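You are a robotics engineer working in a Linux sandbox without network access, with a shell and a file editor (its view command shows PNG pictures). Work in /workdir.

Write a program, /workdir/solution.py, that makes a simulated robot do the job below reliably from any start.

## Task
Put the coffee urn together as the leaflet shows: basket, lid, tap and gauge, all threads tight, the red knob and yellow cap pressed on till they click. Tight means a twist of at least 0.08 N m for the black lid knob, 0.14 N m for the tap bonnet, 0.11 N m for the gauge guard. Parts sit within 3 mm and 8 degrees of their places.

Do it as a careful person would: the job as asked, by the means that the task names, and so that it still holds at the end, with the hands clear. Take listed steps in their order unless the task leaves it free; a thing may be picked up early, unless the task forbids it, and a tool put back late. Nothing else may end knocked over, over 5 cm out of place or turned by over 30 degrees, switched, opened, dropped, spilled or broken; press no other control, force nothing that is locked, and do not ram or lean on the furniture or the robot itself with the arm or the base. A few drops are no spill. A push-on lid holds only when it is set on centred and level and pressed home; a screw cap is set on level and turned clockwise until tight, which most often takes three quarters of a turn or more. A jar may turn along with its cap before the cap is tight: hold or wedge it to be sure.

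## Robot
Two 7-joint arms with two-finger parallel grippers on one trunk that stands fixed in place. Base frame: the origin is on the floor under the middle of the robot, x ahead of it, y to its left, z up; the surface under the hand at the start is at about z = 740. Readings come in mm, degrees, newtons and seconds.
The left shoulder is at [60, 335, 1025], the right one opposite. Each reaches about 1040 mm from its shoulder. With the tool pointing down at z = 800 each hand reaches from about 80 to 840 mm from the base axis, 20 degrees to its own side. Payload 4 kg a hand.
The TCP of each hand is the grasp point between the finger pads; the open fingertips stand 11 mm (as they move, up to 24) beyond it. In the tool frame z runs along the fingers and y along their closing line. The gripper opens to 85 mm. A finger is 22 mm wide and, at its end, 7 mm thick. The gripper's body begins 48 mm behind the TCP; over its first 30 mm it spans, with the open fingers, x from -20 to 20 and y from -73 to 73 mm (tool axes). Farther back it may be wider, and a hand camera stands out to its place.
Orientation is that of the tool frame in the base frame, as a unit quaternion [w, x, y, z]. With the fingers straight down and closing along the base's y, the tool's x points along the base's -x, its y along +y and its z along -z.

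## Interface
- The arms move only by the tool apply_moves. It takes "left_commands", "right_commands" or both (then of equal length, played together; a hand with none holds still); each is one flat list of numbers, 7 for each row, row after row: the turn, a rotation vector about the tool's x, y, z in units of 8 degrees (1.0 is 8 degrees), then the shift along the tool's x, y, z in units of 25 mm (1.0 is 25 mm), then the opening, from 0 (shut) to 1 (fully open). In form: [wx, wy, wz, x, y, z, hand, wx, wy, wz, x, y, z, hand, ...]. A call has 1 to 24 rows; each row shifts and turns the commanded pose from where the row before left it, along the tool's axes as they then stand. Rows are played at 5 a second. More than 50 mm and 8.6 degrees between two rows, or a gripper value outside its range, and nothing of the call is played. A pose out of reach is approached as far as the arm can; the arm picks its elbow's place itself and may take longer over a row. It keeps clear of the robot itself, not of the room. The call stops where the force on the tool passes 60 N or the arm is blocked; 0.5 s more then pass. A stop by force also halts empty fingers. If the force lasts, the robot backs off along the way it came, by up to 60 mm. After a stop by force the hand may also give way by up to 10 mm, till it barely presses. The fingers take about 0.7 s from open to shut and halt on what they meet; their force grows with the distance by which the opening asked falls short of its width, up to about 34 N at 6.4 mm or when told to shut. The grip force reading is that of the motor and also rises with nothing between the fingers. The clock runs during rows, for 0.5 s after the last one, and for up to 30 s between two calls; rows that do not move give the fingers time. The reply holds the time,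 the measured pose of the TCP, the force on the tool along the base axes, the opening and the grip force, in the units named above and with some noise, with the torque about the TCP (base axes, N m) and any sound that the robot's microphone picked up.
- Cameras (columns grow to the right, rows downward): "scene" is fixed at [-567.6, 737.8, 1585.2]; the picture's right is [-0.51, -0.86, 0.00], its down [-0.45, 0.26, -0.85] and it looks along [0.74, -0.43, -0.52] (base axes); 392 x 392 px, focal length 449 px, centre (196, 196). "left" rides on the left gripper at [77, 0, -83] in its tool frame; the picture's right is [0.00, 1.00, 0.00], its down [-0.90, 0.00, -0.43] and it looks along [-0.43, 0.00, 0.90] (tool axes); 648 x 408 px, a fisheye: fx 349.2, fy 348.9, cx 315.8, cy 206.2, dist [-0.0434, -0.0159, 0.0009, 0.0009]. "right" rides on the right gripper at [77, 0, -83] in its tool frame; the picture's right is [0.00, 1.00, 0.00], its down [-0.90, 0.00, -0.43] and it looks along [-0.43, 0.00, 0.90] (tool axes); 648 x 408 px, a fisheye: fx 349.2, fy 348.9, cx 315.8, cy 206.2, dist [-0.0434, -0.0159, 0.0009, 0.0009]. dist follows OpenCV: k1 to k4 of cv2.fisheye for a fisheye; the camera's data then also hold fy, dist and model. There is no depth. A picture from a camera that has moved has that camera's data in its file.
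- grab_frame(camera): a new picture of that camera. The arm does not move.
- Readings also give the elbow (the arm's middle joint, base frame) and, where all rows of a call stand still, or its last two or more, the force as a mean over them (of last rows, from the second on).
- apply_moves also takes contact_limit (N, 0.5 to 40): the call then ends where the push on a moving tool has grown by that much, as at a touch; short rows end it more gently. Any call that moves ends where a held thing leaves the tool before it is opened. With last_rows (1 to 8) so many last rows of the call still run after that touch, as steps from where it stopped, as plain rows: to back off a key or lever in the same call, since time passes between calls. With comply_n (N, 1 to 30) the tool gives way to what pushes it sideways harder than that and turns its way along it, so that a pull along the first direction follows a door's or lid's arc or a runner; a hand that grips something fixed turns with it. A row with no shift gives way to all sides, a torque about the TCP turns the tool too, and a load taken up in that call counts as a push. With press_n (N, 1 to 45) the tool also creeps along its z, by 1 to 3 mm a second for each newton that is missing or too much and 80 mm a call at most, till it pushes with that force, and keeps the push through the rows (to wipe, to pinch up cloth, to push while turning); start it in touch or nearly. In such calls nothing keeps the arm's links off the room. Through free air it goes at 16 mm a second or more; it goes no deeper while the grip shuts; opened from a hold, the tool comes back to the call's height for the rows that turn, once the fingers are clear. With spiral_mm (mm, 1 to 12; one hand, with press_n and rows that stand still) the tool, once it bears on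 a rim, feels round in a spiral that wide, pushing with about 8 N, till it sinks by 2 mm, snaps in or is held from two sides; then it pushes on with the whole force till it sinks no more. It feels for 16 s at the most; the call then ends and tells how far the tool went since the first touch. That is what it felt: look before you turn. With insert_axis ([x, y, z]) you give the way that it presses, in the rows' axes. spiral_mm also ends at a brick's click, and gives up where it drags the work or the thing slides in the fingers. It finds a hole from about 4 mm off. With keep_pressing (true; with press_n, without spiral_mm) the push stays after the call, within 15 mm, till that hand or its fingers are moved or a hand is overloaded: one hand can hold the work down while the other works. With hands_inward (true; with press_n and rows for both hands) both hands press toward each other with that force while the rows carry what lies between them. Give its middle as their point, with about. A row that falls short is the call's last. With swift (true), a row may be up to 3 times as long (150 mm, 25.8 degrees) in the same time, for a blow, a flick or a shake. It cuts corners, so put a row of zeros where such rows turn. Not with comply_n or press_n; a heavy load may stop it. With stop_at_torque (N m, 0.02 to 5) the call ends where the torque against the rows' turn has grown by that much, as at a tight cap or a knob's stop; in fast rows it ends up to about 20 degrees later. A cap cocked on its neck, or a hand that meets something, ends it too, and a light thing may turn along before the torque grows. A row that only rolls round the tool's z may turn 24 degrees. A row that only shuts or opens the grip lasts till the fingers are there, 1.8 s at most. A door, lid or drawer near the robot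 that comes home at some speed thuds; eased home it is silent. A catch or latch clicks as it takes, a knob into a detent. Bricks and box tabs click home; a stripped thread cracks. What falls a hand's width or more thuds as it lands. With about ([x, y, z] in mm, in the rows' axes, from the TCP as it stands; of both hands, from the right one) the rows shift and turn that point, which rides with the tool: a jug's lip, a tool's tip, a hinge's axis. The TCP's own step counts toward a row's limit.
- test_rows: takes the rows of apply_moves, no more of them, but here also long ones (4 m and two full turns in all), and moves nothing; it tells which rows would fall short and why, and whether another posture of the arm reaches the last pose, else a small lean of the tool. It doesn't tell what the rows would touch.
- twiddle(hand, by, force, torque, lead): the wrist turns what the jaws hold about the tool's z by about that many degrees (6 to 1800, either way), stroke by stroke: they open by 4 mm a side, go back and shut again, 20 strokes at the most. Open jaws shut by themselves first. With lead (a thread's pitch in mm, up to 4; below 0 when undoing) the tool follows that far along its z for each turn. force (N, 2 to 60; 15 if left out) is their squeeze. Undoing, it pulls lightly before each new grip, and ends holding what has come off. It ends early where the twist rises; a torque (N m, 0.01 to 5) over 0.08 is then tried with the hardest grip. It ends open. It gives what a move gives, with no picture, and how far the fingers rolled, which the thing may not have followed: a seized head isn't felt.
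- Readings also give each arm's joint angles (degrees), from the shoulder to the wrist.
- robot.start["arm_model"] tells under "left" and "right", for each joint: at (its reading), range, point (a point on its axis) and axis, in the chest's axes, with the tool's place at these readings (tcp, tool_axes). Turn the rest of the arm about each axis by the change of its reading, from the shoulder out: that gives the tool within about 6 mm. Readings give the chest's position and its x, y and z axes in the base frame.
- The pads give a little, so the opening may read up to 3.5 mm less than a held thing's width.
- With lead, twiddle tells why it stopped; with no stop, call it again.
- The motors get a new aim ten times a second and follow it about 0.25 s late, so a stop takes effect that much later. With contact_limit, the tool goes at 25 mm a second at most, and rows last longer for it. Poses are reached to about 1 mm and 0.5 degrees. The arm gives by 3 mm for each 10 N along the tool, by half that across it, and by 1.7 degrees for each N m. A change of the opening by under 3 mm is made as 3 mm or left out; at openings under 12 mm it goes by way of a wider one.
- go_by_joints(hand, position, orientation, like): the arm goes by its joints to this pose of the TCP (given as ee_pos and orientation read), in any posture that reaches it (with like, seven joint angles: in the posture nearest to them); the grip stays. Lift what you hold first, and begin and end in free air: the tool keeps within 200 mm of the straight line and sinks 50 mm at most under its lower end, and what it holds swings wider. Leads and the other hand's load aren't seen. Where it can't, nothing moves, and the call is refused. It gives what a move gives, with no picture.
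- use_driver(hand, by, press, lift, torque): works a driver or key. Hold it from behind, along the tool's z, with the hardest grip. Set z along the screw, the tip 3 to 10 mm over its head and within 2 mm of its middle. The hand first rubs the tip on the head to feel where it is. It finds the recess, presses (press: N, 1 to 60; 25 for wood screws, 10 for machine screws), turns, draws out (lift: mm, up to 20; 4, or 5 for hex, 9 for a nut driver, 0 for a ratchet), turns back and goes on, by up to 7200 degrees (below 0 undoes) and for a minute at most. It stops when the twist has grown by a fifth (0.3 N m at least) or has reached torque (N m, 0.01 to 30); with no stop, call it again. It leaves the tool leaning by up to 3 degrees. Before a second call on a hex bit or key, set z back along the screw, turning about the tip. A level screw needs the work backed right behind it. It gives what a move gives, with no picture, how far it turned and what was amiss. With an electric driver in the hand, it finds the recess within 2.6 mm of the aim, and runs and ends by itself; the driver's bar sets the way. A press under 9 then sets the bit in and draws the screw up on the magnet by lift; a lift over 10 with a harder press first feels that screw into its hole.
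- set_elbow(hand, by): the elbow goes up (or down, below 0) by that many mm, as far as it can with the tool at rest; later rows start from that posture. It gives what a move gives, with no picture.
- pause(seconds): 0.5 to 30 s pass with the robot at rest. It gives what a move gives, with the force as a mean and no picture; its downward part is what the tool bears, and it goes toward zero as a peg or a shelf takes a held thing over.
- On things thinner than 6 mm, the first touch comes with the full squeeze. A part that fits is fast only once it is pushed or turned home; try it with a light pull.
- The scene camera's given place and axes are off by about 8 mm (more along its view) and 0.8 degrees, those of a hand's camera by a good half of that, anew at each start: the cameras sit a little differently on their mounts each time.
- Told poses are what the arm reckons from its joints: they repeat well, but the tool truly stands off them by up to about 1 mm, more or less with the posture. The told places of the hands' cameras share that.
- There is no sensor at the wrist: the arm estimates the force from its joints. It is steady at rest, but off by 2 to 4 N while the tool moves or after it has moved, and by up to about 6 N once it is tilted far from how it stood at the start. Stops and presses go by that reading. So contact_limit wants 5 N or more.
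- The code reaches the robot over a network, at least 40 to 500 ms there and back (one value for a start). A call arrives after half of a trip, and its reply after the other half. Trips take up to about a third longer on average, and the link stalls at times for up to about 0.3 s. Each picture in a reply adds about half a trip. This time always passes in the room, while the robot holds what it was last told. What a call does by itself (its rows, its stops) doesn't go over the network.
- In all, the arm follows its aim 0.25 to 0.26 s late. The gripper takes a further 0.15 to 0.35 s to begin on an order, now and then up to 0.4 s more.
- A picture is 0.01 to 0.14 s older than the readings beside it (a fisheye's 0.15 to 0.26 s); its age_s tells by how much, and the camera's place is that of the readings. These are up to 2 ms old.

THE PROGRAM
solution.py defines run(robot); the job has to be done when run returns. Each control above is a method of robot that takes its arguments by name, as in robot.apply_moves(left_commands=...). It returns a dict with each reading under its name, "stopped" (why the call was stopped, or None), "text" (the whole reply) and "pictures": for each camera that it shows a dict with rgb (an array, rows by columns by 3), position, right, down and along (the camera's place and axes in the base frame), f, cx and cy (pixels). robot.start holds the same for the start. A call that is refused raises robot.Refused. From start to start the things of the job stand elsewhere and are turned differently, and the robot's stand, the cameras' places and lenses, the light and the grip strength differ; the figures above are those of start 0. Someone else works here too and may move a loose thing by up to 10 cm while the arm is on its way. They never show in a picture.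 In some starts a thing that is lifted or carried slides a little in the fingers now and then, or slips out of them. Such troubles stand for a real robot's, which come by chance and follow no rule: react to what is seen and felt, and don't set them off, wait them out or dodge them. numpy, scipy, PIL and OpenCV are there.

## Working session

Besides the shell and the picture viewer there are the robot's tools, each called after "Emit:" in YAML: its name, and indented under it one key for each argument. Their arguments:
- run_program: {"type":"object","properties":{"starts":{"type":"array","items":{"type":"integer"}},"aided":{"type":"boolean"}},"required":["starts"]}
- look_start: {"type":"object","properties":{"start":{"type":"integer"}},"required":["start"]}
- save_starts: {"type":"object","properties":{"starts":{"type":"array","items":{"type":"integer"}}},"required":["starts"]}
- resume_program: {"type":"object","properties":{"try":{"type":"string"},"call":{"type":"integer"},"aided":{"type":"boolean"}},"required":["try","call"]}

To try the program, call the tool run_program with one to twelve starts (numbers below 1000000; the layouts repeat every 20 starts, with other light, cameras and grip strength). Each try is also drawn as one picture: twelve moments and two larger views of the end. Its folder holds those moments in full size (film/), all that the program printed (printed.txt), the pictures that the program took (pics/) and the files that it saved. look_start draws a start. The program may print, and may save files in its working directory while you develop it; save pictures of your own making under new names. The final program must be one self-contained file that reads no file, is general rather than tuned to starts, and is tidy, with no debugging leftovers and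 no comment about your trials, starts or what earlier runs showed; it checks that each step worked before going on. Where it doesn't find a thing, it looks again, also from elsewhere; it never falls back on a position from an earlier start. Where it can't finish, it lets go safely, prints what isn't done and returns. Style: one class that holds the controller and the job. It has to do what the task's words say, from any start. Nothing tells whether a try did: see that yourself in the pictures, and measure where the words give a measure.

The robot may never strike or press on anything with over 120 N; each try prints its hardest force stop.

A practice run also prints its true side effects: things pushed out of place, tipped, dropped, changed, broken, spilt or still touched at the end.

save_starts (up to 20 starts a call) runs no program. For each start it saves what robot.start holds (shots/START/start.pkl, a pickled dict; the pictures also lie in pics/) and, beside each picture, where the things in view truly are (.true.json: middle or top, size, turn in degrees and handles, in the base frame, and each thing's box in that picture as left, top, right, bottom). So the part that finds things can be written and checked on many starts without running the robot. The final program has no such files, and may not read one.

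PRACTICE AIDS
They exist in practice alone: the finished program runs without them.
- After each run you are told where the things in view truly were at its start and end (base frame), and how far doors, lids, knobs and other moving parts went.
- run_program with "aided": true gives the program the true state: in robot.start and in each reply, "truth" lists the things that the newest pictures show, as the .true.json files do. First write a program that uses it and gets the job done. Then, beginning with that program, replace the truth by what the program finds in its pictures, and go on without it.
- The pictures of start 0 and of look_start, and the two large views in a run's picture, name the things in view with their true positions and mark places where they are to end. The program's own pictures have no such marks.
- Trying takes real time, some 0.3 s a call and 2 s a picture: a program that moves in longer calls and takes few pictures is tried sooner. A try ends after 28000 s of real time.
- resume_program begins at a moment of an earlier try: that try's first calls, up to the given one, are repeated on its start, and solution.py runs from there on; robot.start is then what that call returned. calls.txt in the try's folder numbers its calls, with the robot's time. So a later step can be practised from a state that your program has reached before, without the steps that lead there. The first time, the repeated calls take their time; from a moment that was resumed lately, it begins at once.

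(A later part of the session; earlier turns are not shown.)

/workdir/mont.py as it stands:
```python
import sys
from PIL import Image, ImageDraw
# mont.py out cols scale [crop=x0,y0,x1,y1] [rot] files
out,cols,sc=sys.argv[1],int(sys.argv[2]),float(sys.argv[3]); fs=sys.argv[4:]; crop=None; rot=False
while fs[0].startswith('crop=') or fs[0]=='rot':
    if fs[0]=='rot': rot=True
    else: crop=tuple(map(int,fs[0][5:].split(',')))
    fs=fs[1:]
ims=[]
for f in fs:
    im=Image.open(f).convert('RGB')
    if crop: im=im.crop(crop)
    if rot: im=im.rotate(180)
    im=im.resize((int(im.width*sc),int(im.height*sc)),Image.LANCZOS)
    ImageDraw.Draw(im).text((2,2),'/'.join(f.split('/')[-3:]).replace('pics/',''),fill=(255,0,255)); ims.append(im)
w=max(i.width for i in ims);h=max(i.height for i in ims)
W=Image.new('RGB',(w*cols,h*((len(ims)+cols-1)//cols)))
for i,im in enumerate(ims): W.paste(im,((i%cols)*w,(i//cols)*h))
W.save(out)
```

```bash
cd /workdir && cat dev/estand.py dev/job.py dev/hook.py dev/ed.py dev/off.py show.sh; ls runs; ls runs/034_start86 runs/034_start86/* | head -60
```

```text
def run(robot):
    j=UrnAssembly(robot)
    for t in robot.start.get('truth') or []: K[t['name']]=t
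    for h in HANDS: j.home(h)
    j.park('left'); j.calibrate('right'); j.find_urn('right'); j.survey('right')
    wrapm('travel',post=lambda j,r,h,p,a,*k: abs(a[2,2])<.85 and print('      pitched',p,j.state[h+'_joint angles'],'swivel %.0f'%swivel(j,h)))
    for s in STEPS:
        if s.part in OFTEN_LYING and K[s.part.name]['tilt']>45:
            print('==',s.part.name)
            for attempt in range(3):
                try:
                    if attempt: j.recover(s)
                    if not j.held['right']: j.take(s)
                    j.set_down(s,0); break
                except Setback as e: print('SETBACK',e)
    j.park('right'); print('END'+'\n'*2500)
BY={s.name:s for s in [*SITES,*PARTS['left'],*PARTS['right']]}
def ckpt(j):
    L=lambda a:np.asarray(a).tolist()
    json.dump(dict(call=DEV.calls,n=DEV.n,mount={h:L(m) for h,m in j.mount.items()},opening=j.opening,aim={h:[L(x) for x in a] for h,a in j.aim.items()},
      loose={p.name:[L(x) for x in v] for p,v in j.loose.items()},guesses={p.name:[[L(x) for x in g] for g in v] for p,v in j.guesses.items()},
      fitted=len(j.fitted),sites={p.name:L(v) for p,v in j.sites.items()},tap=j.tap_side,out=j.outermost),open('ck_%02d.ck'%len(j.fitted),'w'))
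def restore(j,c):
    A=np.array; DEV.calls=c['call']; DEV.n=c['n']; j.mount={h:A(m) for h,m in c['mount'].items()}; j.opening=c['opening']; j.aim={h:tuple(A(x) for x in a) for h,a in c['aim'].items()}
    j.loose={BY[p]:[A(x) for x in v] for p,v in c['loose'].items()}; j.guesses={BY[p]:[[A(x) for x in g] for g in v] for p,v in c['guesses'].items()}
    j.fitted=STEPS[:c['fitted']]; j.place_urn(A(c.get('urn',[0,0,0])),c['tap']); j.sites.update({BY[p]:A(v) for p,v in c.get('sites',{}).items()}); j.outermost=c['out']
def wrapm(name,pre=None,post=None):
    f=getattr(UrnAssembly,name)
    def g(self,*a,**k):
        if pre: pre(self,*a,**k)
        r=f(self,*a,**k)
        if post: post(self,r,*a,**k)
        return r
    setattr(UrnAssembly,name,g)
def tag(t): DEV.tag=t
def tstr(n):
    t=K.get(n); return '%s tilt %s z%s'%(t['centre'],t['tilt'],t['foot_top_z']) if t else '-'
def post_survey(j,r,hand,*a):
    for p in PARTS[hand]:
        if p.name in K and all(s.part is not p for s in j.fitted):
            d=[round(apart(middle_of(p,*g),K[p.name]['centre'])) for g in j.guesses[p]]
            if not d or d[0]>4: 
                print('   SURVEY MISS',p.name,d)
                if CHEAT: g=[vec(*K[p.name]['centre'])-UP*p.height/2*1,UP]; j.guesses[p].insert(0,g); j.loose.pop(p,None); j.outermost[hand]=max(SIDE[hand]*K[q.name]['centre'][1] for q in PARTS[hand] if q.name in K)
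SEEN={}; CHEAT=False; STOP_AT=None
def post_look(j,v,hand):
    g=j.held[hand]
    for t in j.state.get('truth') or []:
        n=t['name']
        if g and n==g.part.name:
            d=(vec(*t['centre'])-v.place)@v.axes-(g.foot+g.axis*g.part.height/2)
            if np.linalg.norm(d)>1.6 or t['tilt']>1: print('   TRUE INHAND',n,d,'tilt',t['tilt'],'t',j.state['t'])
            SEEN.pop(n,None); continue
        if n in SEEN and np.linalg.norm(vec(*t['centre'])-SEEN[n])>4: print('   TRUE MOVED',n,SEEN[n],'->',tstr(n),'t',j.state['t'])
        SEEN[n]=vec(*t['centre'])
wrapm('look',post=post_look)
wrapm('overview',lambda j,h,*a:tag('over_'+h),lambda j,r,h,*a:tag('cal_'+h))
wrapm('survey',post=post_survey)
wrapm('find_urn',lambda j,*a:tag('urn'),lambda j,r,*a:print('   true urn',K.get('coffee urn body') and (vec(*K['coffee urn body']['centre'])-35*toward(K['coffee urn body']['yaw']-90),K['coffee urn body']['yaw']-90)))
wrapm('find',lambda j,h,p,*a:tag('find_'+p.name),lambda j,r,h,p,*a:print('   found %.2f'%support([r[0]],p,*r[1:]),middle_of(p,*r[1:]),r[2],'true',tstr(p.name)))
wrapm('grasp',lambda j,s,*a:tag('hover_'+s.part.name),lambda j,r,s,*a:print('   held',j.held[s.hand].foot,j.held[s.hand].width))
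wrapm('set_down',lambda j,s,*a:tag('spot_'+s.part.name))
wrapm('measure_rim',lambda j,s:tag('rim'))
wrapm('take_aim',lambda j,s:tag('aim_'+s.part.name),lambda j,r,s:print('   true guide',tstr(s.guide.name),'inhand',tstr(s.part.name)))
wrapm('find_seated',lambda j,s,*a:tag('seat_'+s.part.name),lambda j,r,s,*a:print('   SEATED' if r is not None else '   NOT SEATED',s.part.name,tstr(s.part.name),'want',s.seat))
wrapm('fit',lambda j,s:(ckpt(j),print('== %s t=%.0f call %d'%(s.part.name,j.state['t'],DEV.calls))))
def run(robot):
    j=UrnAssembly(robot)
    for t in robot.start.get('truth') or []: K[t['name']]=t
    try:
        if RESUME: restore(j,RESUME)
        else: j.prepare()
        if STOP_AT: del STEPS[STOP_AT:]
        j.assemble()
    except Unfinished as e: print('UNFINISHED',e); j.give_up(e)
    print('END t',j.state['t'],'fitted',len(j.fitted)); print('\n'*2500)

import json,time
np.set_printoptions(precision=2,suppress=True,linewidth=170)
def st(j,h,tag=''):
    l=j.state; R=j.axes(h)
    print(tag,'t=%.1f'%l['t'],h[0],j.place(h),'hd %.1f'%bearing(R[:,0]),'lean',swing(-UP,R[:,2])[:2],'F',j.force(h),'Tz',l[h+'_torque'][2],'w',l[h+'_gripper_width'],l[h+'_finger_force'],(l.get('stopped') or '')[:110],(j.last or {}).get('heard') or '')
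def jt(j,h): print('   joints',j.state[h+'_joint angles'],'elbow',j.state[h+'_elbow'],j.posture(h,j.place(h),j.axes(h)))
K={}; DEV=SimpleNamespace(n=0,calls=0,tag='v')
def truth(j,n):
    for t in j.state.get('truth') or []:
        if t['name']==n: return t
_call=UrnAssembly.call
def _c(self,control,**a):
    r=_call(self,control,**a); DEV.calls+=1
    for t in r.get('truth') or []: K[t['name']]=t
    if control!='grab_frame': self.last=r
    else:
        h=a['camera']; p=r['pictures'][h]; DEV.n+=1; name='%03d_%s'%(DEV.n,DEV.tag.replace(' ','_'))
        cv2.imwrite(name+'.png',p['rgb'][:,:,::-1])
        json.dump({**{k:(v.tolist() if hasattr(v,'tolist') else v) for k,v in p.items() if k!='rgb'},'P':self.place(h).tolist(),'w':self.width(h),'hand':h,'fix':self.mount[h].tolist(),'truth':r.get('truth'),'call':DEV.calls,'t':self.state['t']},open(name+'.json','w'))
    if control=='set_elbow': print('      ELBOW raised',a['hand'],r['t'])
    if r.get('stopped') and not any(k in a for k in('contact_limit','stop_at_torque')): print('      STOP',r['stopped'],r['t'],'w',r['left_gripper_width'],r['right_gripper_width'])
    if r.get('heard'): print('      HEARD',r['heard'],'t',r['t'])
    return r
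UrnAssembly.call=_c; UrnAssembly.last=None
def tpose(t):
    y,k=np.radians(t['yaw']),np.radians(t['tilt'])
    return vec(*t['centre']),t['yaw'],t['tilt']
def swivel(j,h):
    al=unit(j.place(h)-WRIST*j.axes(h)[:,2]-SHOULDER[h]); up=unit(UP-al[2]*al); e=vec(*j.state[h+'_elbow'])-SHOULDER[h]
    return np.degrees(np.arctan2(SIDE[h]*e@np.cross(up,al),e@up))
import os
os.chdir('/workdir')
p0,p1,p2,p3,p4,p5=['src/'+n+'.py' for n in('p0_head','p1_parts','p2_vision','p3_arm','p4_find','p5_job')]; job='dev/job.py'
def sub(f,a,b,c=1):
    s=open(f).read(); assert a in s,(f,a[:60]); open(f,'w').write(s.replace(a,b,c))
def between(f,a,b,new):
    s=open(f).read(); i=s.index(a); j=s.index(b,i) if b else len(s); open(f,'w').write(s[:i]+new+s[j:])
import sys, json, glob, os, time
sys.path.insert(0,'/workdir')
from sol import *
import sol
np.set_printoptions(precision=2,suppress=True,linewidth=170)
FIX1={'right':vec(1.95,-6.28,-7.2,.32,-.12,.14),'left':vec(-4.65,2.94,9.06,.24,.22,.34)}
def load(path,hand=None,fix=None):
    if not path.startswith('/'):
        r,n=path.split('/'); path=glob.glob(f'/workdir/runs/{r}_start*')[0]+'/'+n
    p=json.load(open(path+'.json')); p['rgb']=cv2.imread(path+'.png')[:,:,::-1].copy()
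    hand=hand or p.get('hand'); m=fix if fix is not None else (vec(*p['fix']) if any(p.get('fix',[0])) else FIX1[hand] if '_start1/' in path else np.zeros(6))
    C=np.column_stack([p[k] for k in('right','down','along')]); P=p.get('P'); P=vec(*P) if P is not None else vec(*p['position'])-C@CAMERA_AXES.T@CAMERA_PLACE
    v=view_of(p,P,p.get('w',85),m); v.rgb=p['rgb']; v.meta=p; v.path=path
    return v
def over(v,items,size=440,pad=10,text=None,dots=True):
    """items: (shape, foot, axis[, colour])"""
    P=[(project(v,it[1]+edges_of(it[0],it[1],it[2],v.eye)[0]),it[3] if len(it)>3 else (255,0,255)) for it in items]
    a=np.concatenate([p for p,_ in P]); a=np.clip(a,[-20,-20],[668,428]); m=(a.max(0)+a.min(0))/2; half=(a.max(0)-a.min(0)).max()/2+pad; sc=size/2/half
    M=np.array([[-sc,0,sc*m[0]+size/2],[0,-sc,sc*m[1]+size/2]])
    im=cv2.warpAffine(v.rgb,M,(size,size),flags=cv2.INTER_CUBIC)
    if dots:
        for p,c in P:
            for q in p@M[:,:2].T+M[:,2]: cv2.circle(im,(int(q[0]*16),int(q[1]*16)),16,c,-1,cv2.LINE_AA,4)
    cv2.putText(im,text or items[0][0].name,(3,14),0,.45,(255,255,0),1,cv2.LINE_AA)
    return im
def sheet(ims,cols,out='/workdir/tmp/a.png'):
    h=max(i.shape[0] for i in ims);w=max(i.shape[1] for i in ims); W=np.zeros((h*((len(ims)+cols-1)//cols),w*cols,3),np.uint8)
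    for k,i in enumerate(ims): W[k//cols*h:k//cols*h+i.shape[0],k%cols*w:k%cols*w+i.shape[1]]=i
    cv2.imwrite(out,W[:,:,::-1])
def runviews(run,pat='*',fix=True):
    d=glob.glob(f'/workdir/runs/{run}_start*')[0] if '_' not in run else '/workdir/runs/'+run
    M={}
    for f in sorted(glob.glob(d+'/[0-9]*.json')):
        p=json.load(open(f))
        if any(p['fix']): M[p['hand']]=vec(*p['fix'])
    out=[]
    for f in sorted(glob.glob(d+f'/{pat}.json')):
        out.append(load(f[:-5],fix=M.get(json.load(open(f))['hand'],np.zeros(6)) if fix else np.zeros(6)))
    return out
def rect(v,z,x0,x1,y0,y1,s=2):
    X,Y=np.meshgrid(np.arange(x1,x0,-1/s),np.arange(y1,y0,-1/s),indexing='ij')
    p=project(v,np.stack([X,Y,z+0*X],-1)).astype(np.float32)
    return cv2.remap(v.rgb,p,None,cv2.INTER_LINEAR)
#!/bin/bash
# show.sh RUNDIR FROM [TO]
sed -n "/$2/,/${3:-^END}/p" runs/$1/printed.txt | grep -v '^$' | sed 's/(right hand)//; s/(left hand)//; s/; the commanded pose is now the measured one//; s/stopped in row/row/; s/the torque grew by the amount asked.*/TORQUE/; s/the force on the tool cha.*/TOUCH/; s/the force on the tool.*/FORCE/; s/ tilt 0 z/ z/; s/lean \[[^]]*\] //; s/  */ /g; s/\(0\.[0-9][0-9]\)[0-9]\{4,\}/\1/g' | cut -c1-${W:-170}
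002_start1
003_start1
004_start1
005_start1
006_start1
007_start8
008_start1
009_start1
010_start1
011_start1
012_start1
013_start1
014_start1
015_start1
016_start1
017_start1
018_start1
019_start1
020_start1
021_start1
022_start1
023_start20
023_start29
024_start29
025_start29
026_start20
026_start22
026_start24
026_start26
026_start30
026_start34
026_start35
026_start36
027_start40
027_start43
027_start46
027_start49
027_start50
027_start55
028_start43
029_start43
030_start60
030_start61
030_start64
030_start66
030_start69
030_start70
030_start75
030_start76
031_start66
032_start81
032_start82
032_start84
032_start85
032_start87
032_start89
032_start91
032_start92
032_start93
032_start95
032_start97
032_start98
033_start92
034_start86
034_start88
034_start92
034_start95
runs/034_start86/001_over_right.json
runs/034_start86/001_over_right.png
runs/034_start86/002_over_right.json
runs/034_start86/002_over_right.png
runs/034_start86/003_over_right.json
runs/034_start86/003_over_right.png
runs/034_start86/004_over_right.json
runs/034_start86/004_over_right.png
runs/034_start86/005_over_right.json
runs/034_start86/005_over_right.png
runs/034_start86/006_over_right.json
runs/034_start86/006_over_right.png
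runs/034_start86/007_cal_right.json
runs/034_start86/007_cal_right.png
runs/034_start86/008_cal_right.json
runs/034_start86/008_cal_right.png
runs/034_start86/009_cal_right.json
runs/034_start86/009_cal_right.png
runs/034_start86/010_cal_right.json
runs/034_start86/010_cal_right.png
runs/034_start86/011_cal_right.json
runs/034_start86/011_cal_right.png
runs/034_start86/012_cal_right.json
runs/034_start86/012_cal_right.png
runs/034_start86/013_cal_right.json
runs/034_start86/013_cal_right.png
runs/034_start86/014_cal_right.json
runs/034_start86/014_cal_right.png
runs/034_start86/015_urn.json
runs/034_start86/015_urn.png
runs/034_start86/016_urn.json
runs/034_start86/016_urn.png
runs/034_start86/017_urn.json
runs/034_start86/017_urn.png
runs/034_start86/018_urn.json
runs/034_start86/018_urn.png
runs/034_start86/019_over_right.json
runs/034_start86/019_over_right.png
runs/034_start86/020_over_right.json
runs/034_start86/020_over_right.png
runs/034_start86/021_over_right.json
runs/034_start86/021_over_right.png
runs/034_start86/022_over_right.json
runs/034_start86/022_over_right.png
runs/034_start86/023_over_right.json
runs/034_start86/023_over_right.png
runs/034_start86/024_over_right.json
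runs/034_start86/024_over_right.png
runs/034_start86/025_find_narrow_tap_spring.json
runs/034_start86/025_find_narrow_tap_spring.png
runs/034_start86/026_find_narrow_tap_spring.json
runs/034_start86/026_find_narrow_tap_spring.png
runs/034_start86/027_find_narrow_tap_spring.json
runs/034_start86/027_find_narrow_tap_spring.png
runs/034_start86/028_find_narrow_tap_spring.json
runs/034_start86/028_find_narrow_tap_spring.png
runs/034_start86/029_find_narrow_tap_spring.json
runs/034_start86/029_find_narrow_tap_spring.png
runs/034_start86/030_find_narrow_tap_spring.json
runs/034_start86/030_find_narrow_tap_spring.png
```

```bash
cd /workdir && for s in 86 88 92 95; do echo "#### $s"; W=200 ./show.sh 034_start$s '^==' | grep -v '^ pitched' | head -50; done; grep -h "^   rim\|sides" runs/034_start86/printed.txt
```

```text
#### 86
== narrow tap spring
 confirm [-0.17, -0.14, -0.14]
 confirm [-0.15, -0.17, 0.01]
 confirm [0.84, -0.0, 0.05]
 found 0.87 [ 237.52 -473.96 746.8 ] [1. 0.01 0. ] true [237.0, -474.0, 746.0] tilt 90 z[737.0, 755.0]
 grips [243, 396, 228, 222, 222, 228, 228, 443, 443, 228, 449, 0, 0, 449]
 hover narrow tap spring [ 246.55 -473.73 746.8 ] 0.58 [-0.72 0.17 0. ] 0.31 20
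 down [-0.58 0.25 -0.2 ] t=164.4 r [ 243.9 -473.4 767.7] hd 0.1 F [ 0.1 0.9 -0.6] Tz 0.06 w 29.7 0.1 
 shut t=167.3 r [ 244. -473.5 767.8] hd 0.1 F [ 0.2 1.1 -0.4] Tz 0.08 w 12.3 17.8 
 lifted t=168.7 r [ 244.2 -473.1 791.3] hd 0.1 F [-0.8 1.1 -1.9] Tz -0.19 w 12.3 17.7 
 held [ 9.65 0. 18.73] 12.3
 TRUE INHAND narrow tap spring [0.8 0.84 0.38] tilt 132 t 174.3
 grip narrow tap spring 0.21 0.21 [ 0.94 0. -0.34] 0.0
 set down 17.91337700728302 [ 635.22 -280.28 751.81] [-1. -0.09 -0. ] 5.434111507437287 20
 confirm [0.79, 0.07]
 found 0.86 [ 625.13 -281.48 746.8 ] [-1. -0.07 0. ] true [626.0, -282.0, 746.0] tilt 90 z[737.0, 755.0]
 grips [5, 447, 0, 257, 257, 0, 0, 258, 258, 0, 1, 251, 251, 1]
 hover narrow tap spring [ 634.83 -280.53 746.8 ] 0.82 [-0.03 0.24 0. ] 4.149163201719464 -55.0
 down [-0.39 0.71 -0.33] t=203.7 r [ 607.1 -282. 764. ] hd 4.2 F [1.9 0. 2.4] Tz -0.02 w 27.9 0.0 
 shut t=206.4 r [ 607. -282.1 764. ] hd 4.2 F [ 2.1 -0.2 2.7] Tz 0.0 w 12.3 17.5 
 lifted t=207.8 r [ 607. -282.6 788.4] hd 4.5 F [ 1.5 -0.5 2.5] Tz -0.08 w 12.3 17.8 
 held [ 1.94 0. 32.6 ] 12.3
 TRUE INHAND narrow tap spring [-0.11 0.39 0.27] tilt 57 t 213.5
 grip narrow tap spring 0.15 0.15 [0.58 0. 0.82] 0.0
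 set down 10.0 [686.83 -52.48 745. ] [0. 0. 1.] -95.738337202815 35.19058187515909
 confirm [-0.4, 0.67, 0.19]
 found 0.62 [688.06 -51.86 749.75] [0. 0. 1.] true [689.0, -53.0, 750.0] z[740.0, 760.0]
 grips [0, 0, 2, 12]
 hover narrow tap spring [688.07 -52.43 740. ] 0.65 [ 0.01 -0.57 0. ] 0.0 0.0
 down [-0.67 0.03 -0.09] t=246.3 r [687.4 -52.4 773. ] hd 0.0 F [ 0.8 2.1 -0.3] Tz 0.03 w 27.9 0.1 
 shut t=249.3 r [687.5 -52.3 773.5] hd 0.0 F [ 0.5 1.9 -0.3] Tz 0.03 w 12.8 17.0 
 lifted t=250.7 r [687.7 -52.5 798.1] hd 0.0 F [ 0.6 0.1 -1.2] Tz -0.06 w 12.8 17.3 
 held [ 0.74 0. 33. ] 12.8
 TRUE INHAND narrow tap spring [1.42 1.04 0.23] tilt 22 t 256.4
 grip narrow tap spring 0.39 0.39 [0. 0. 1.] 0.0
 set down 10.0 [657.31 -53.83 745.01] [-0. 0. 1.] -64.79072638532568 0
== gauge guard
 confirm [0.56, 0.25, 0.02]
 found 0.52 [ 519.48 -532.98 752.85] [-0.84 -0.54 -0.03] true [520.0, -535.0, 753.0] tilt 92 z[735.0, 771.0]
 grips [478, 15, 1, 147, 111, 111, 1]
 hover gauge guard [ 574.56 -498.02 755.13] 0.67 [-0.04 -0.34 0. ] 212.6316449804974 0
 down [ 0.53 -1.06 0.18] t=292.0 r [ 495.7 -549.9 765.6] hd -147.0 F [1.5 0.1 0.2] Tz 0.09 w 37.2 0.1 
 shut t=294.6 r [ 495.7 -550. 765.6] hd -147.1 F [ 1.7 0.1 -0.3] Tz 0.08 w 20.9 32.0 
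 lifted t=296.1 r [ 495.5 -549.6 790.1] hd -147.0 F [ 0.2 0.6 -0.6] Tz -0.05 w 20.9 31.9 
 held [-94.43 0. 10.18] 20.9
 TRUE INHAND gauge guard [ 0.48 0.46 -0.68] tilt 70 t 304.9
 grip gauge guard 0.58 0.58 [0. 0. 0.] 0.0
Traceback (most recent call last):
#### 88
== gauge guard
 confirm [0.5, -0.14, -0.06]
 found 0.49 [ 632.54 -533.78 752.85] [ 1. -0.05 -0.03] true [632.0, -533.0, 753.0] tilt 92 z[735.0, 771.0]
 grips [596, 0, 215, 6, 220, 151, 173]
 hover gauge guard [ 565.62 -529.5 755.13] 0.58 [-1.56 0.76 0. ] 356.9118901359096 0
 down [0.24 0.06 0.08] t=122.4 r [ 660. -534.2 765.5] hd -3.4 F [-0.7 -1. 2.9] Tz 0.16 w 36.1 0.0 
 shut t=124.9 r [ 660.1 -534.3 765.8] hd -2.9 F [-0.5 -0.3 1.3] Tz 0.05 w 20.7 38.1 
 lifted t=126.4 r [ 659.7 -534.3 789.8] hd -2.9 F [-1.6 -1.7 -0.9] Tz -0.04 w 20.7 37.5 
 held [-94.49 0. 10.36] 20.7
 TRUE INHAND gauge guard [-0.07 -0.54 0.03] tilt 70 t 130.1
 grip gauge guard 0.52 0.5 [ 0.36 0. -3.29] -1.9999999999426932
Traceback (most recent call last):
 File "solution.py", line 1765, in run
 if not j.held['right']: j.take(s)
 ~~~~~~^^^
 File "solution.py", line 1202, in take
 self.set_down(step, pitch)
 ~~~~~~~~~~~~~^^^^^^^^^^^^^
 File "solution.py", line 1707, in g
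 r=f(self,*a,**k)
 File "solution.py", line 1281, in set_down
 raise Unfinished(f"there is no room to put the {part.name} down")
<run_path>.Unfinished: there is no room to put the gauge guard down
#### 92
== gauge guard
 confirm [0.45, -0.05, 0.08]
 found 0.45 [ 536.42 -386.84 757.85] [ 0.86 0.5 -0.03] true [537.0, -386.0, 758.0] tilt 92 z[740.0, 776.0]
 grips [325, 58, 174, 60, 282, 93, 33]
 hover gauge guard [ 483.39 -423.4 760.13] 0.16 [ 3.57 -3.68 0. ] -149.8435918908042 20
 down [ 0.06 -0.14 15.46] t=119.2 r [ 560.3 -379.7 788.2] hd -149.8 F [-1.2 0.4 -0.3] Tz 0.0 w 36.5 0.1 row 6 : TOUCH
SETBACK something is in the fingers' way at the gauge guard
 confirm [0.45, -0.07, 0.06]
 found 0.53 [ 538.46 -389.16 757.85] [ 0.86 0.5 -0.03] true [539.0, -388.0, 757.0] tilt 92 z[736.0, 779.0]
 grips [338, 69, 188, 75, 291, 104, 46]
 hover gauge guard [ 481.02 -420.2 760.13] 0.16 [-0.9 1.95 0. ] -149.73629728126116 20
 down [-0.39 0.61 -0.44] t=144.3 r [ 556.7 -374.4 772.3] hd -149.6 F [1.5 1. 0.1] Tz 0.0 w 36.5 0.1 
 shut t=146.7 r [ 556.8 -374.4 772.5] hd -149.5 F [ 0.9 1. -0.7] Tz -0.04 w 19.2 35.5 
 lifted t=147.9 r [ 556.9 -373.7 796. ] hd -149.6 F [ 0.8 1. -3. ] Tz 0.03 w 19.2 36.0 
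 held [ 87.35 -0. -18.47] 19.2
 TRUE INHAND gauge guard [ 0.31 -0.78 -0.01] tilt 134 t 154.8
 grip gauge guard 0.19 0.4 [ 2.3 0. -4.64] 1.9999999999426907
 ADOPTED
 set down 38.11950901190024 [681.83 -74.41 763.79] [-0.92 -0.39 -0.07] 22.73719914949736 20
 confirm [0.54, 0.21]
 found 0.60 [ 617.69 -100.24 752.85] [-0.92 -0.39 -0.03] true [618.0, -100.0, 752.0] tilt 92 z[730.0, 775.0]
 grips [16, 260, 1, 260, 6, 267, 3]
 hover gauge guard [678.45 -75.92 755.13] 0.61 [ 0.43 -1.09 0. ] 22.84090936073913 -55.0
 down [0.13 0.07 0.07] t=185.6 r [ 584.1 -115.1 764.3] hd 22.4 F [ 0.7 -1.6 -3.2] Tz 0.06 w 37.6 0.0 
 shut t=188.0 r [ 584.1 -115.1 764.4] hd 22.4 F [ 1. -1.5 -2.9] Tz 0.08 w 19.2 36.3 
 lifted t=189.4 r [ 584.1 -115.4 788.7] hd 22.4 F [ 0.6 -0.3 -4.4] Tz 0.01 w 19.2 35.8 
 held [51.42 0. 88.76] 19.2
 TRUE INHAND gauge guard [ 0.16 -1.2 0.68] tilt 60 t 193.4
 grip gauge guard 0.52 0.52 [0.6 0. 0.8] 0.0
 set down 10.0 [625.12 8.22 745. ] [ 0. -0. 1.] -88.72803756924017 37.21274357227627
 confirm [0.63]
 found 0.62 [625.13 8.01 805.5 ] [0. 0. 1.] true [625.0, 9.0, 805.0] z[740.0, 871.0]
 grips [0, 1, 5, 10]
 hover gauge guard [625.77 8.44 740. ] 0.66 [0.64 0.43 0. ] 0.0 0.0
 down [-0.57 -0.04 -0.12] t=226.1 r [625.2 8.4 878.8] hd 0.2 F [-0.2 2.1 0.3] Tz -0.29 w 37.6 0.1 
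 shut t=228.5 r [625.2 8.5 879.1] hd 0.2 F [-0.2 2.2 0.7] Tz -0.28 w 19.5 35.6 
 lifted t=229.7 r [625.4 8.3 903.5] hd 0.2 F [-1.9 1.2 -1.6] Tz -0.18 w 19.5 36.0 
 held [ 1.12 -0. 138.8 ] 19.5
 TRUE INHAND gauge guard [-0.15 -0.42 0.38] tilt 22 t 233.6
 grip gauge guard 0.54 0.54 [0. 0. 0.] 0.0
 set down 10.0 [623.4 -32.66 745.06] [-0. 0. 1.] -61.757120056360996 0
END
#### 95
== narrow tap spring
 confirm [0.62, -0.21]
 found 0.65 [ 556.23 -458.67 746.8 ] [-0. 1. 0.] true [557.0, -459.0, 746.0] tilt 90 z[737.0, 755.0]
 grips [176, 571, 3, 7, 7, 3, 10, 222, 222, 10, 116, 3, 3, 116]
 hover narrow tap spring [ 557.03 -468.57 746.8 ] 0.59 [ 0.76 -0.16 0. ] -89.74883871261012 0
 down [-0.53 -0.58 0.41] t=117.4 r [ 556.5 -459.4 766. ] hd -89.7 F [-1.9 0.3 -0.3] Tz 0.16 w 29.2 0.2 
 shut t=119.8 r [ 556.6 -459.4 766.1] hd -89.7 F [-1.9 0.2 -0.1] Tz 0.16 w 12.5 18.4 
 lifted t=121.2 r [ 556.6 -459.3 790.7] hd -89.6 F [ 0.3 -0.8 -0.7] Tz 0.15 w 12.5 18.2 
 held [ 9.07 -0. 19.25] 12.5
 TRUE INHAND narrow tap spring [0.81 0.53 0.87] tilt 68 t 125.9
 grip narrow tap spring 0.4 0.25 [0. 0. 0.] 0.0
 set down 37.08027903654292 [ 630.79 -309.09 751.8 ] [-1. -0.05 0.01] 2.599525947607007 0
 confirm [0.41]
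 found 0.47 [ 620.19 -309.87 751.8 ] [ 1. -0.01 0. ] true [621.0, -310.0, 751.0] tilt 90 z[742.0, 760.0]
 grips [516, 23, 256, 9, 9, 256, 259, 9, 9, 259, 249, 80, 80, 249]
 hover narrow tap spring [ 629.84 -309.15 751.8 ] 0.39 [-0.09 0.77 0. ] -0.28 -55.0
 down [ 1.64 -0.85 7.87] t=148.3 r [ 604.1 -310.7 777.2] hd -0.2 F [-1.3 -0.2 0.4] Tz 0.31 w 28.0 0.1 row 7 : TOUCH
SETBACK something is in the fingers' way at the narrow tap spring
 confirm [0.37]
 found 0.44 [ 620.16 -310.1 751.8 ] [-1. -0.03 0. ] true [621.0, -310.0, 751.0] tilt 90 z[742.0, 760.0]
 grips [37, 510, 24, 262, 277, 9, 23, 265, 280, 8, 88, 264, 279, 73]
 hover narrow tap spring [ 630.38 -309.43 751.8 ] 0.34 [0.48 0.36 0. ] 1.835032239432636 0
 down [-0.55 -0.54 -0.79] t=163.9 r [ 620.1 -310.6 769.8] hd 1.8 F [-0.3 0.2 -1.9] Tz 0.05 w 30.0 0.0 
 shut t=166.4 r [ 620.3 -310.6 770.1] hd 1.8 F [-0.2 0.3 -1.7] Tz 0.06 w 12.5 18.7 
 lifted t=168.1 r [ 620.2 -310.6 793.2] hd 1.8 F [-0.6 0.5 -1.1] Tz 0.16 w 12.5 19.6 
 held [10.2 -0. 18.06] 12.5
 TRUE INHAND narrow tap spring [ 0.68 -0. 0.96] tilt 68 t 171.9
 grip narrow tap spring 0.34 0.26 [0. 0. 0.] 0.0
 set down 35.746914625463205 [ 631.24 -310.3 751.8 ] [-1. -0.04 0.01] 2.476227793021619 0
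 confirm [0.38]
 found 0.41 [ 621.13 -311.73 751.8 ] [ 1. -0.06 0. ] true [622.0, -311.0, 751.0] tilt 90 z[742.0, 760.0]
 grips [530, 23, 247, 11, 11, 247, 252, 10, 10, 252, 227, 91, 91, 227]
 hover narrow tap spring [ 630.52 -308.68 751.8 ] 0.40 [-0.34 3.62 0. ] -3.334438767221191 -55.0
 down [ 1.57 -1.5 8.57] t=195.4 r [ 604.8 -310.3 777.9] hd -3.5 F [-0.7 1. 0.2] Tz 0.22 w 28.0 0.0 row 7 : TOUCH
SETBACK something is in the fingers' way at the narrow tap spring
 confirm [0.35]
 found 0.39 [ 621.09 -311.11 751.8 ] [-1. -0.05 0. ] true [622.0, -311.0, 751.0] tilt 90 z[742.0, 760.0]
 grips [35, 511, 25, 260, 275, 10, 22, 266, 281, 7, 87, 263, 278, 72]
 hover narrow tap spring [ 631.24 -309.86 751.8 ] 0.38 [0.41 0.74 0. ] 3.0066778283476374 0
 down [-0.01 0.08 0.71] t=210.9 r [ 621.5 -310.4 771.3] hd 3.1 F [ 0.4 -0.2 1. ] Tz 0.23 w 30.0 0.0 
 shut t=213.2 r [ 621.5 -310.5 771.5] hd 3.1 F [0.5 0. 0.6] Tz 0.23 w 12.8 18.4 
 lifted t=214.6 r [ 622.4 -310.4 795.6] hd 3.1 F [-0.7 0.2 -0.1] Tz 0.1 w 12.8 18.1 
 held [ 9.83 -0. 19.46] 12.8
 TRUE INHAND narrow tap spring [ 0.6 -0.04 0.64] tilt 68 t 217.4
 grip narrow tap spring 0.31 0.29 [0. 0. 0.] 0.0
 set down 36.540912232235286 [ 629.9 -309.38 751.88] [-1. -0.04 -0. ] 2.5737597633059606 0
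 confirm [0.4]
 found 0.47 [ 619.6 -309.44 751.8 ] [ 1. -0.02 0. ] true [621.0, -309.0, 751.0] tilt 90 z[742.0, 760.0]
 grips [515, 24, 255, 9, 9, 255, 257, 10, 10, 257, 244, 81, 81, 244]
 hover narrow tap spring [ 629.64 -309.31 751.8 ] 0.38 [0.29 0.28 0. ] -0.92 -55.0
   rim [489.04 -25.25 952.  ] 0.7289676357055994
   rim [489.89 -24.07 952.  ] 0.652487678390069
   sides 0.0 [(np.float64(0.01738053732711108), np.float64(-8.0)), (np.float64(0.34686512788284407), np.float64(-179.5))]
```

```bash
cd /workdir && ls runs/034_start95/*spot* runs/034_start86/*spot*.png runs/034_start88/*spot*.png runs/032_*/*spot*.png; cat dev/lay.py | head -30; python3 mont.py tmp/a.png 2 1 $(ls runs/034_start95/*spot*.png | head -1) $(ls runs/034_start86/*spot*.png | tail -1) $(ls runs/034_start88/*spot*.png | tail -1) $(ls runs/034_start92/*spot*.png | head -1)
```

```text
runs/032_start81/106_spot_black_lid_knob.png
runs/032_start82/153_spot_gauge_guard.png
runs/032_start82/157_spot_gauge_guard.png
runs/032_start84/124_spot_gauge_guard.png
runs/032_start84/128_spot_gauge_guard.png
runs/032_start85/123_spot_gauge_guard.png
runs/032_start85/127_spot_gauge_guard.png
runs/032_start87/125_spot_gauge_guard.png
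runs/032_start87/129_spot_gauge_guard.png
runs/032_start89/125_spot_gauge_guard.png
runs/032_start89/129_spot_gauge_guard.png
runs/032_start91/123_spot_gauge_guard.png
runs/032_start91/127_spot_gauge_guard.png
runs/032_start92/125_spot_gauge_guard.png
runs/032_start92/132_spot_gauge_guard.png
runs/032_start92/139_spot_gauge_guard.png
runs/032_start92/146_spot_gauge_guard.png
runs/032_start92/153_spot_gauge_guard.png
runs/032_start92/157_spot_gauge_guard.png
runs/032_start92/164_spot_gauge_guard.png
runs/032_start92/171_spot_gauge_guard.png
runs/032_start92/175_spot_gauge_guard.png
runs/032_start92/182_spot_gauge_guard.png
runs/032_start93/127_spot_gauge_guard.png
runs/032_start93/131_spot_gauge_guard.png
runs/032_start95/098_spot_narrow_tap_spring.png
runs/032_start95/168_spot_narrow_tap_spring.png
runs/032_start95/196_spot_narrow_tap_spring.png
runs/032_start95/222_spot_narrow_tap_spring.png
runs/032_start95/291_spot_narrow_tap_spring.png
runs/032_start95/415_spot_narrow_tap_spring.png
runs/032_start97/126_spot_gauge_guard.png
runs/032_start97/130_spot_gauge_guard.png
runs/032_start98/088_spot_black_lid_knob.png
runs/032_start98/129_spot_gauge_tube.png
runs/032_start98/137_spot_gauge_tube.png
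runs/032_start98/145_spot_gauge_tube.png
runs/032_start98/153_spot_gauge_tube.png
runs/032_start98/161_spot_gauge_tube.png
runs/032_start98/173_spot_gauge_guard.png
runs/032_start98/177_spot_gauge_guard.png
runs/034_start86/032_spot_narrow_tap_spring.png
runs/034_start86/036_spot_narrow_tap_spring.png
runs/034_start86/040_spot_narrow_tap_spring.png
runs/034_start86/044_spot_gauge_guard.png
runs/034_start88/028_spot_gauge_guard.png
runs/034_start95/028_spot_narrow_tap_spring.json
runs/034_start95/028_spot_narrow_tap_spring.png
runs/034_start95/035_spot_narrow_tap_spring.json
runs/034_start95/035_spot_narrow_tap_spring.png
runs/034_start95/042_spot_narrow_tap_spring.json
runs/034_start95/042_spot_narrow_tap_spring.png
from off import *
def lay(s):
    T={}
    for f in glob.glob(f'/workdir/shots/{s}/pics/*.true.json'):
        t=json.load(open(f))
        for x in (t if isinstance(t,list) else t['things']): T[x['name']]=x
    return T
if __name__=='__main__':
  for s in range(20):
    T=lay(s); c=lambda n: '%4d,%4d'%tuple(T[n]['centre'][:2]) if n in T else '    -    '
    u=T['coffee urn body']; a=vec(*u['centre'])-35*toward(u['yaw']-90)
    g=T.get('gauge guard'); 
    print('%2d urn %3d,%4d tap %4d'%(s,a[0],a[1],wrap(u['yaw']-90)),'cup',c('seat cup'),'bask',c('coffee basket'),'pump',c('pump tube'),'lid',c('urn lid'),'filt',c('mesh filter'),'knob',c('black lid knob'),'seal',c('gauge seal'),'ns',c('narrow tap spring'),'guard',c('gauge guard'),g and (int(g['yaw']),g['tilt'],int(g['foot_top_z'][0])))
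  e=lambda h,p,hd,pt=0: UrnAssembly.ease(UrnAssembly,h,p,facing(hd,pt)) if 0 else (lambda s,b,r:min(726-s,s-275,2*(112-b),2*(b-12),150-abs(r)))(*UrnAssembly.posture(h,p,facing(hd,pt)))
  for x,y in[(470,110),(505,110),(470,-100),(505,-100)]:
    U=vec(x,y,0)
    for d in(150,-20,-35):
        t=U+133*toward(d); g=U+116*toward(d-47)
        print(x,y,d,'tap',[int(e('right',t+UP*z,d+k)) for z in(860,960) for k in(-45,45)],'gauge',[int(e('right',g+UP*z,d-47+k)) for z in(850,1095) for k in(-30,30)],'top',int(e('right',U+UP*1040,30)),int(e('left',U+UP*1110,-30)))
```

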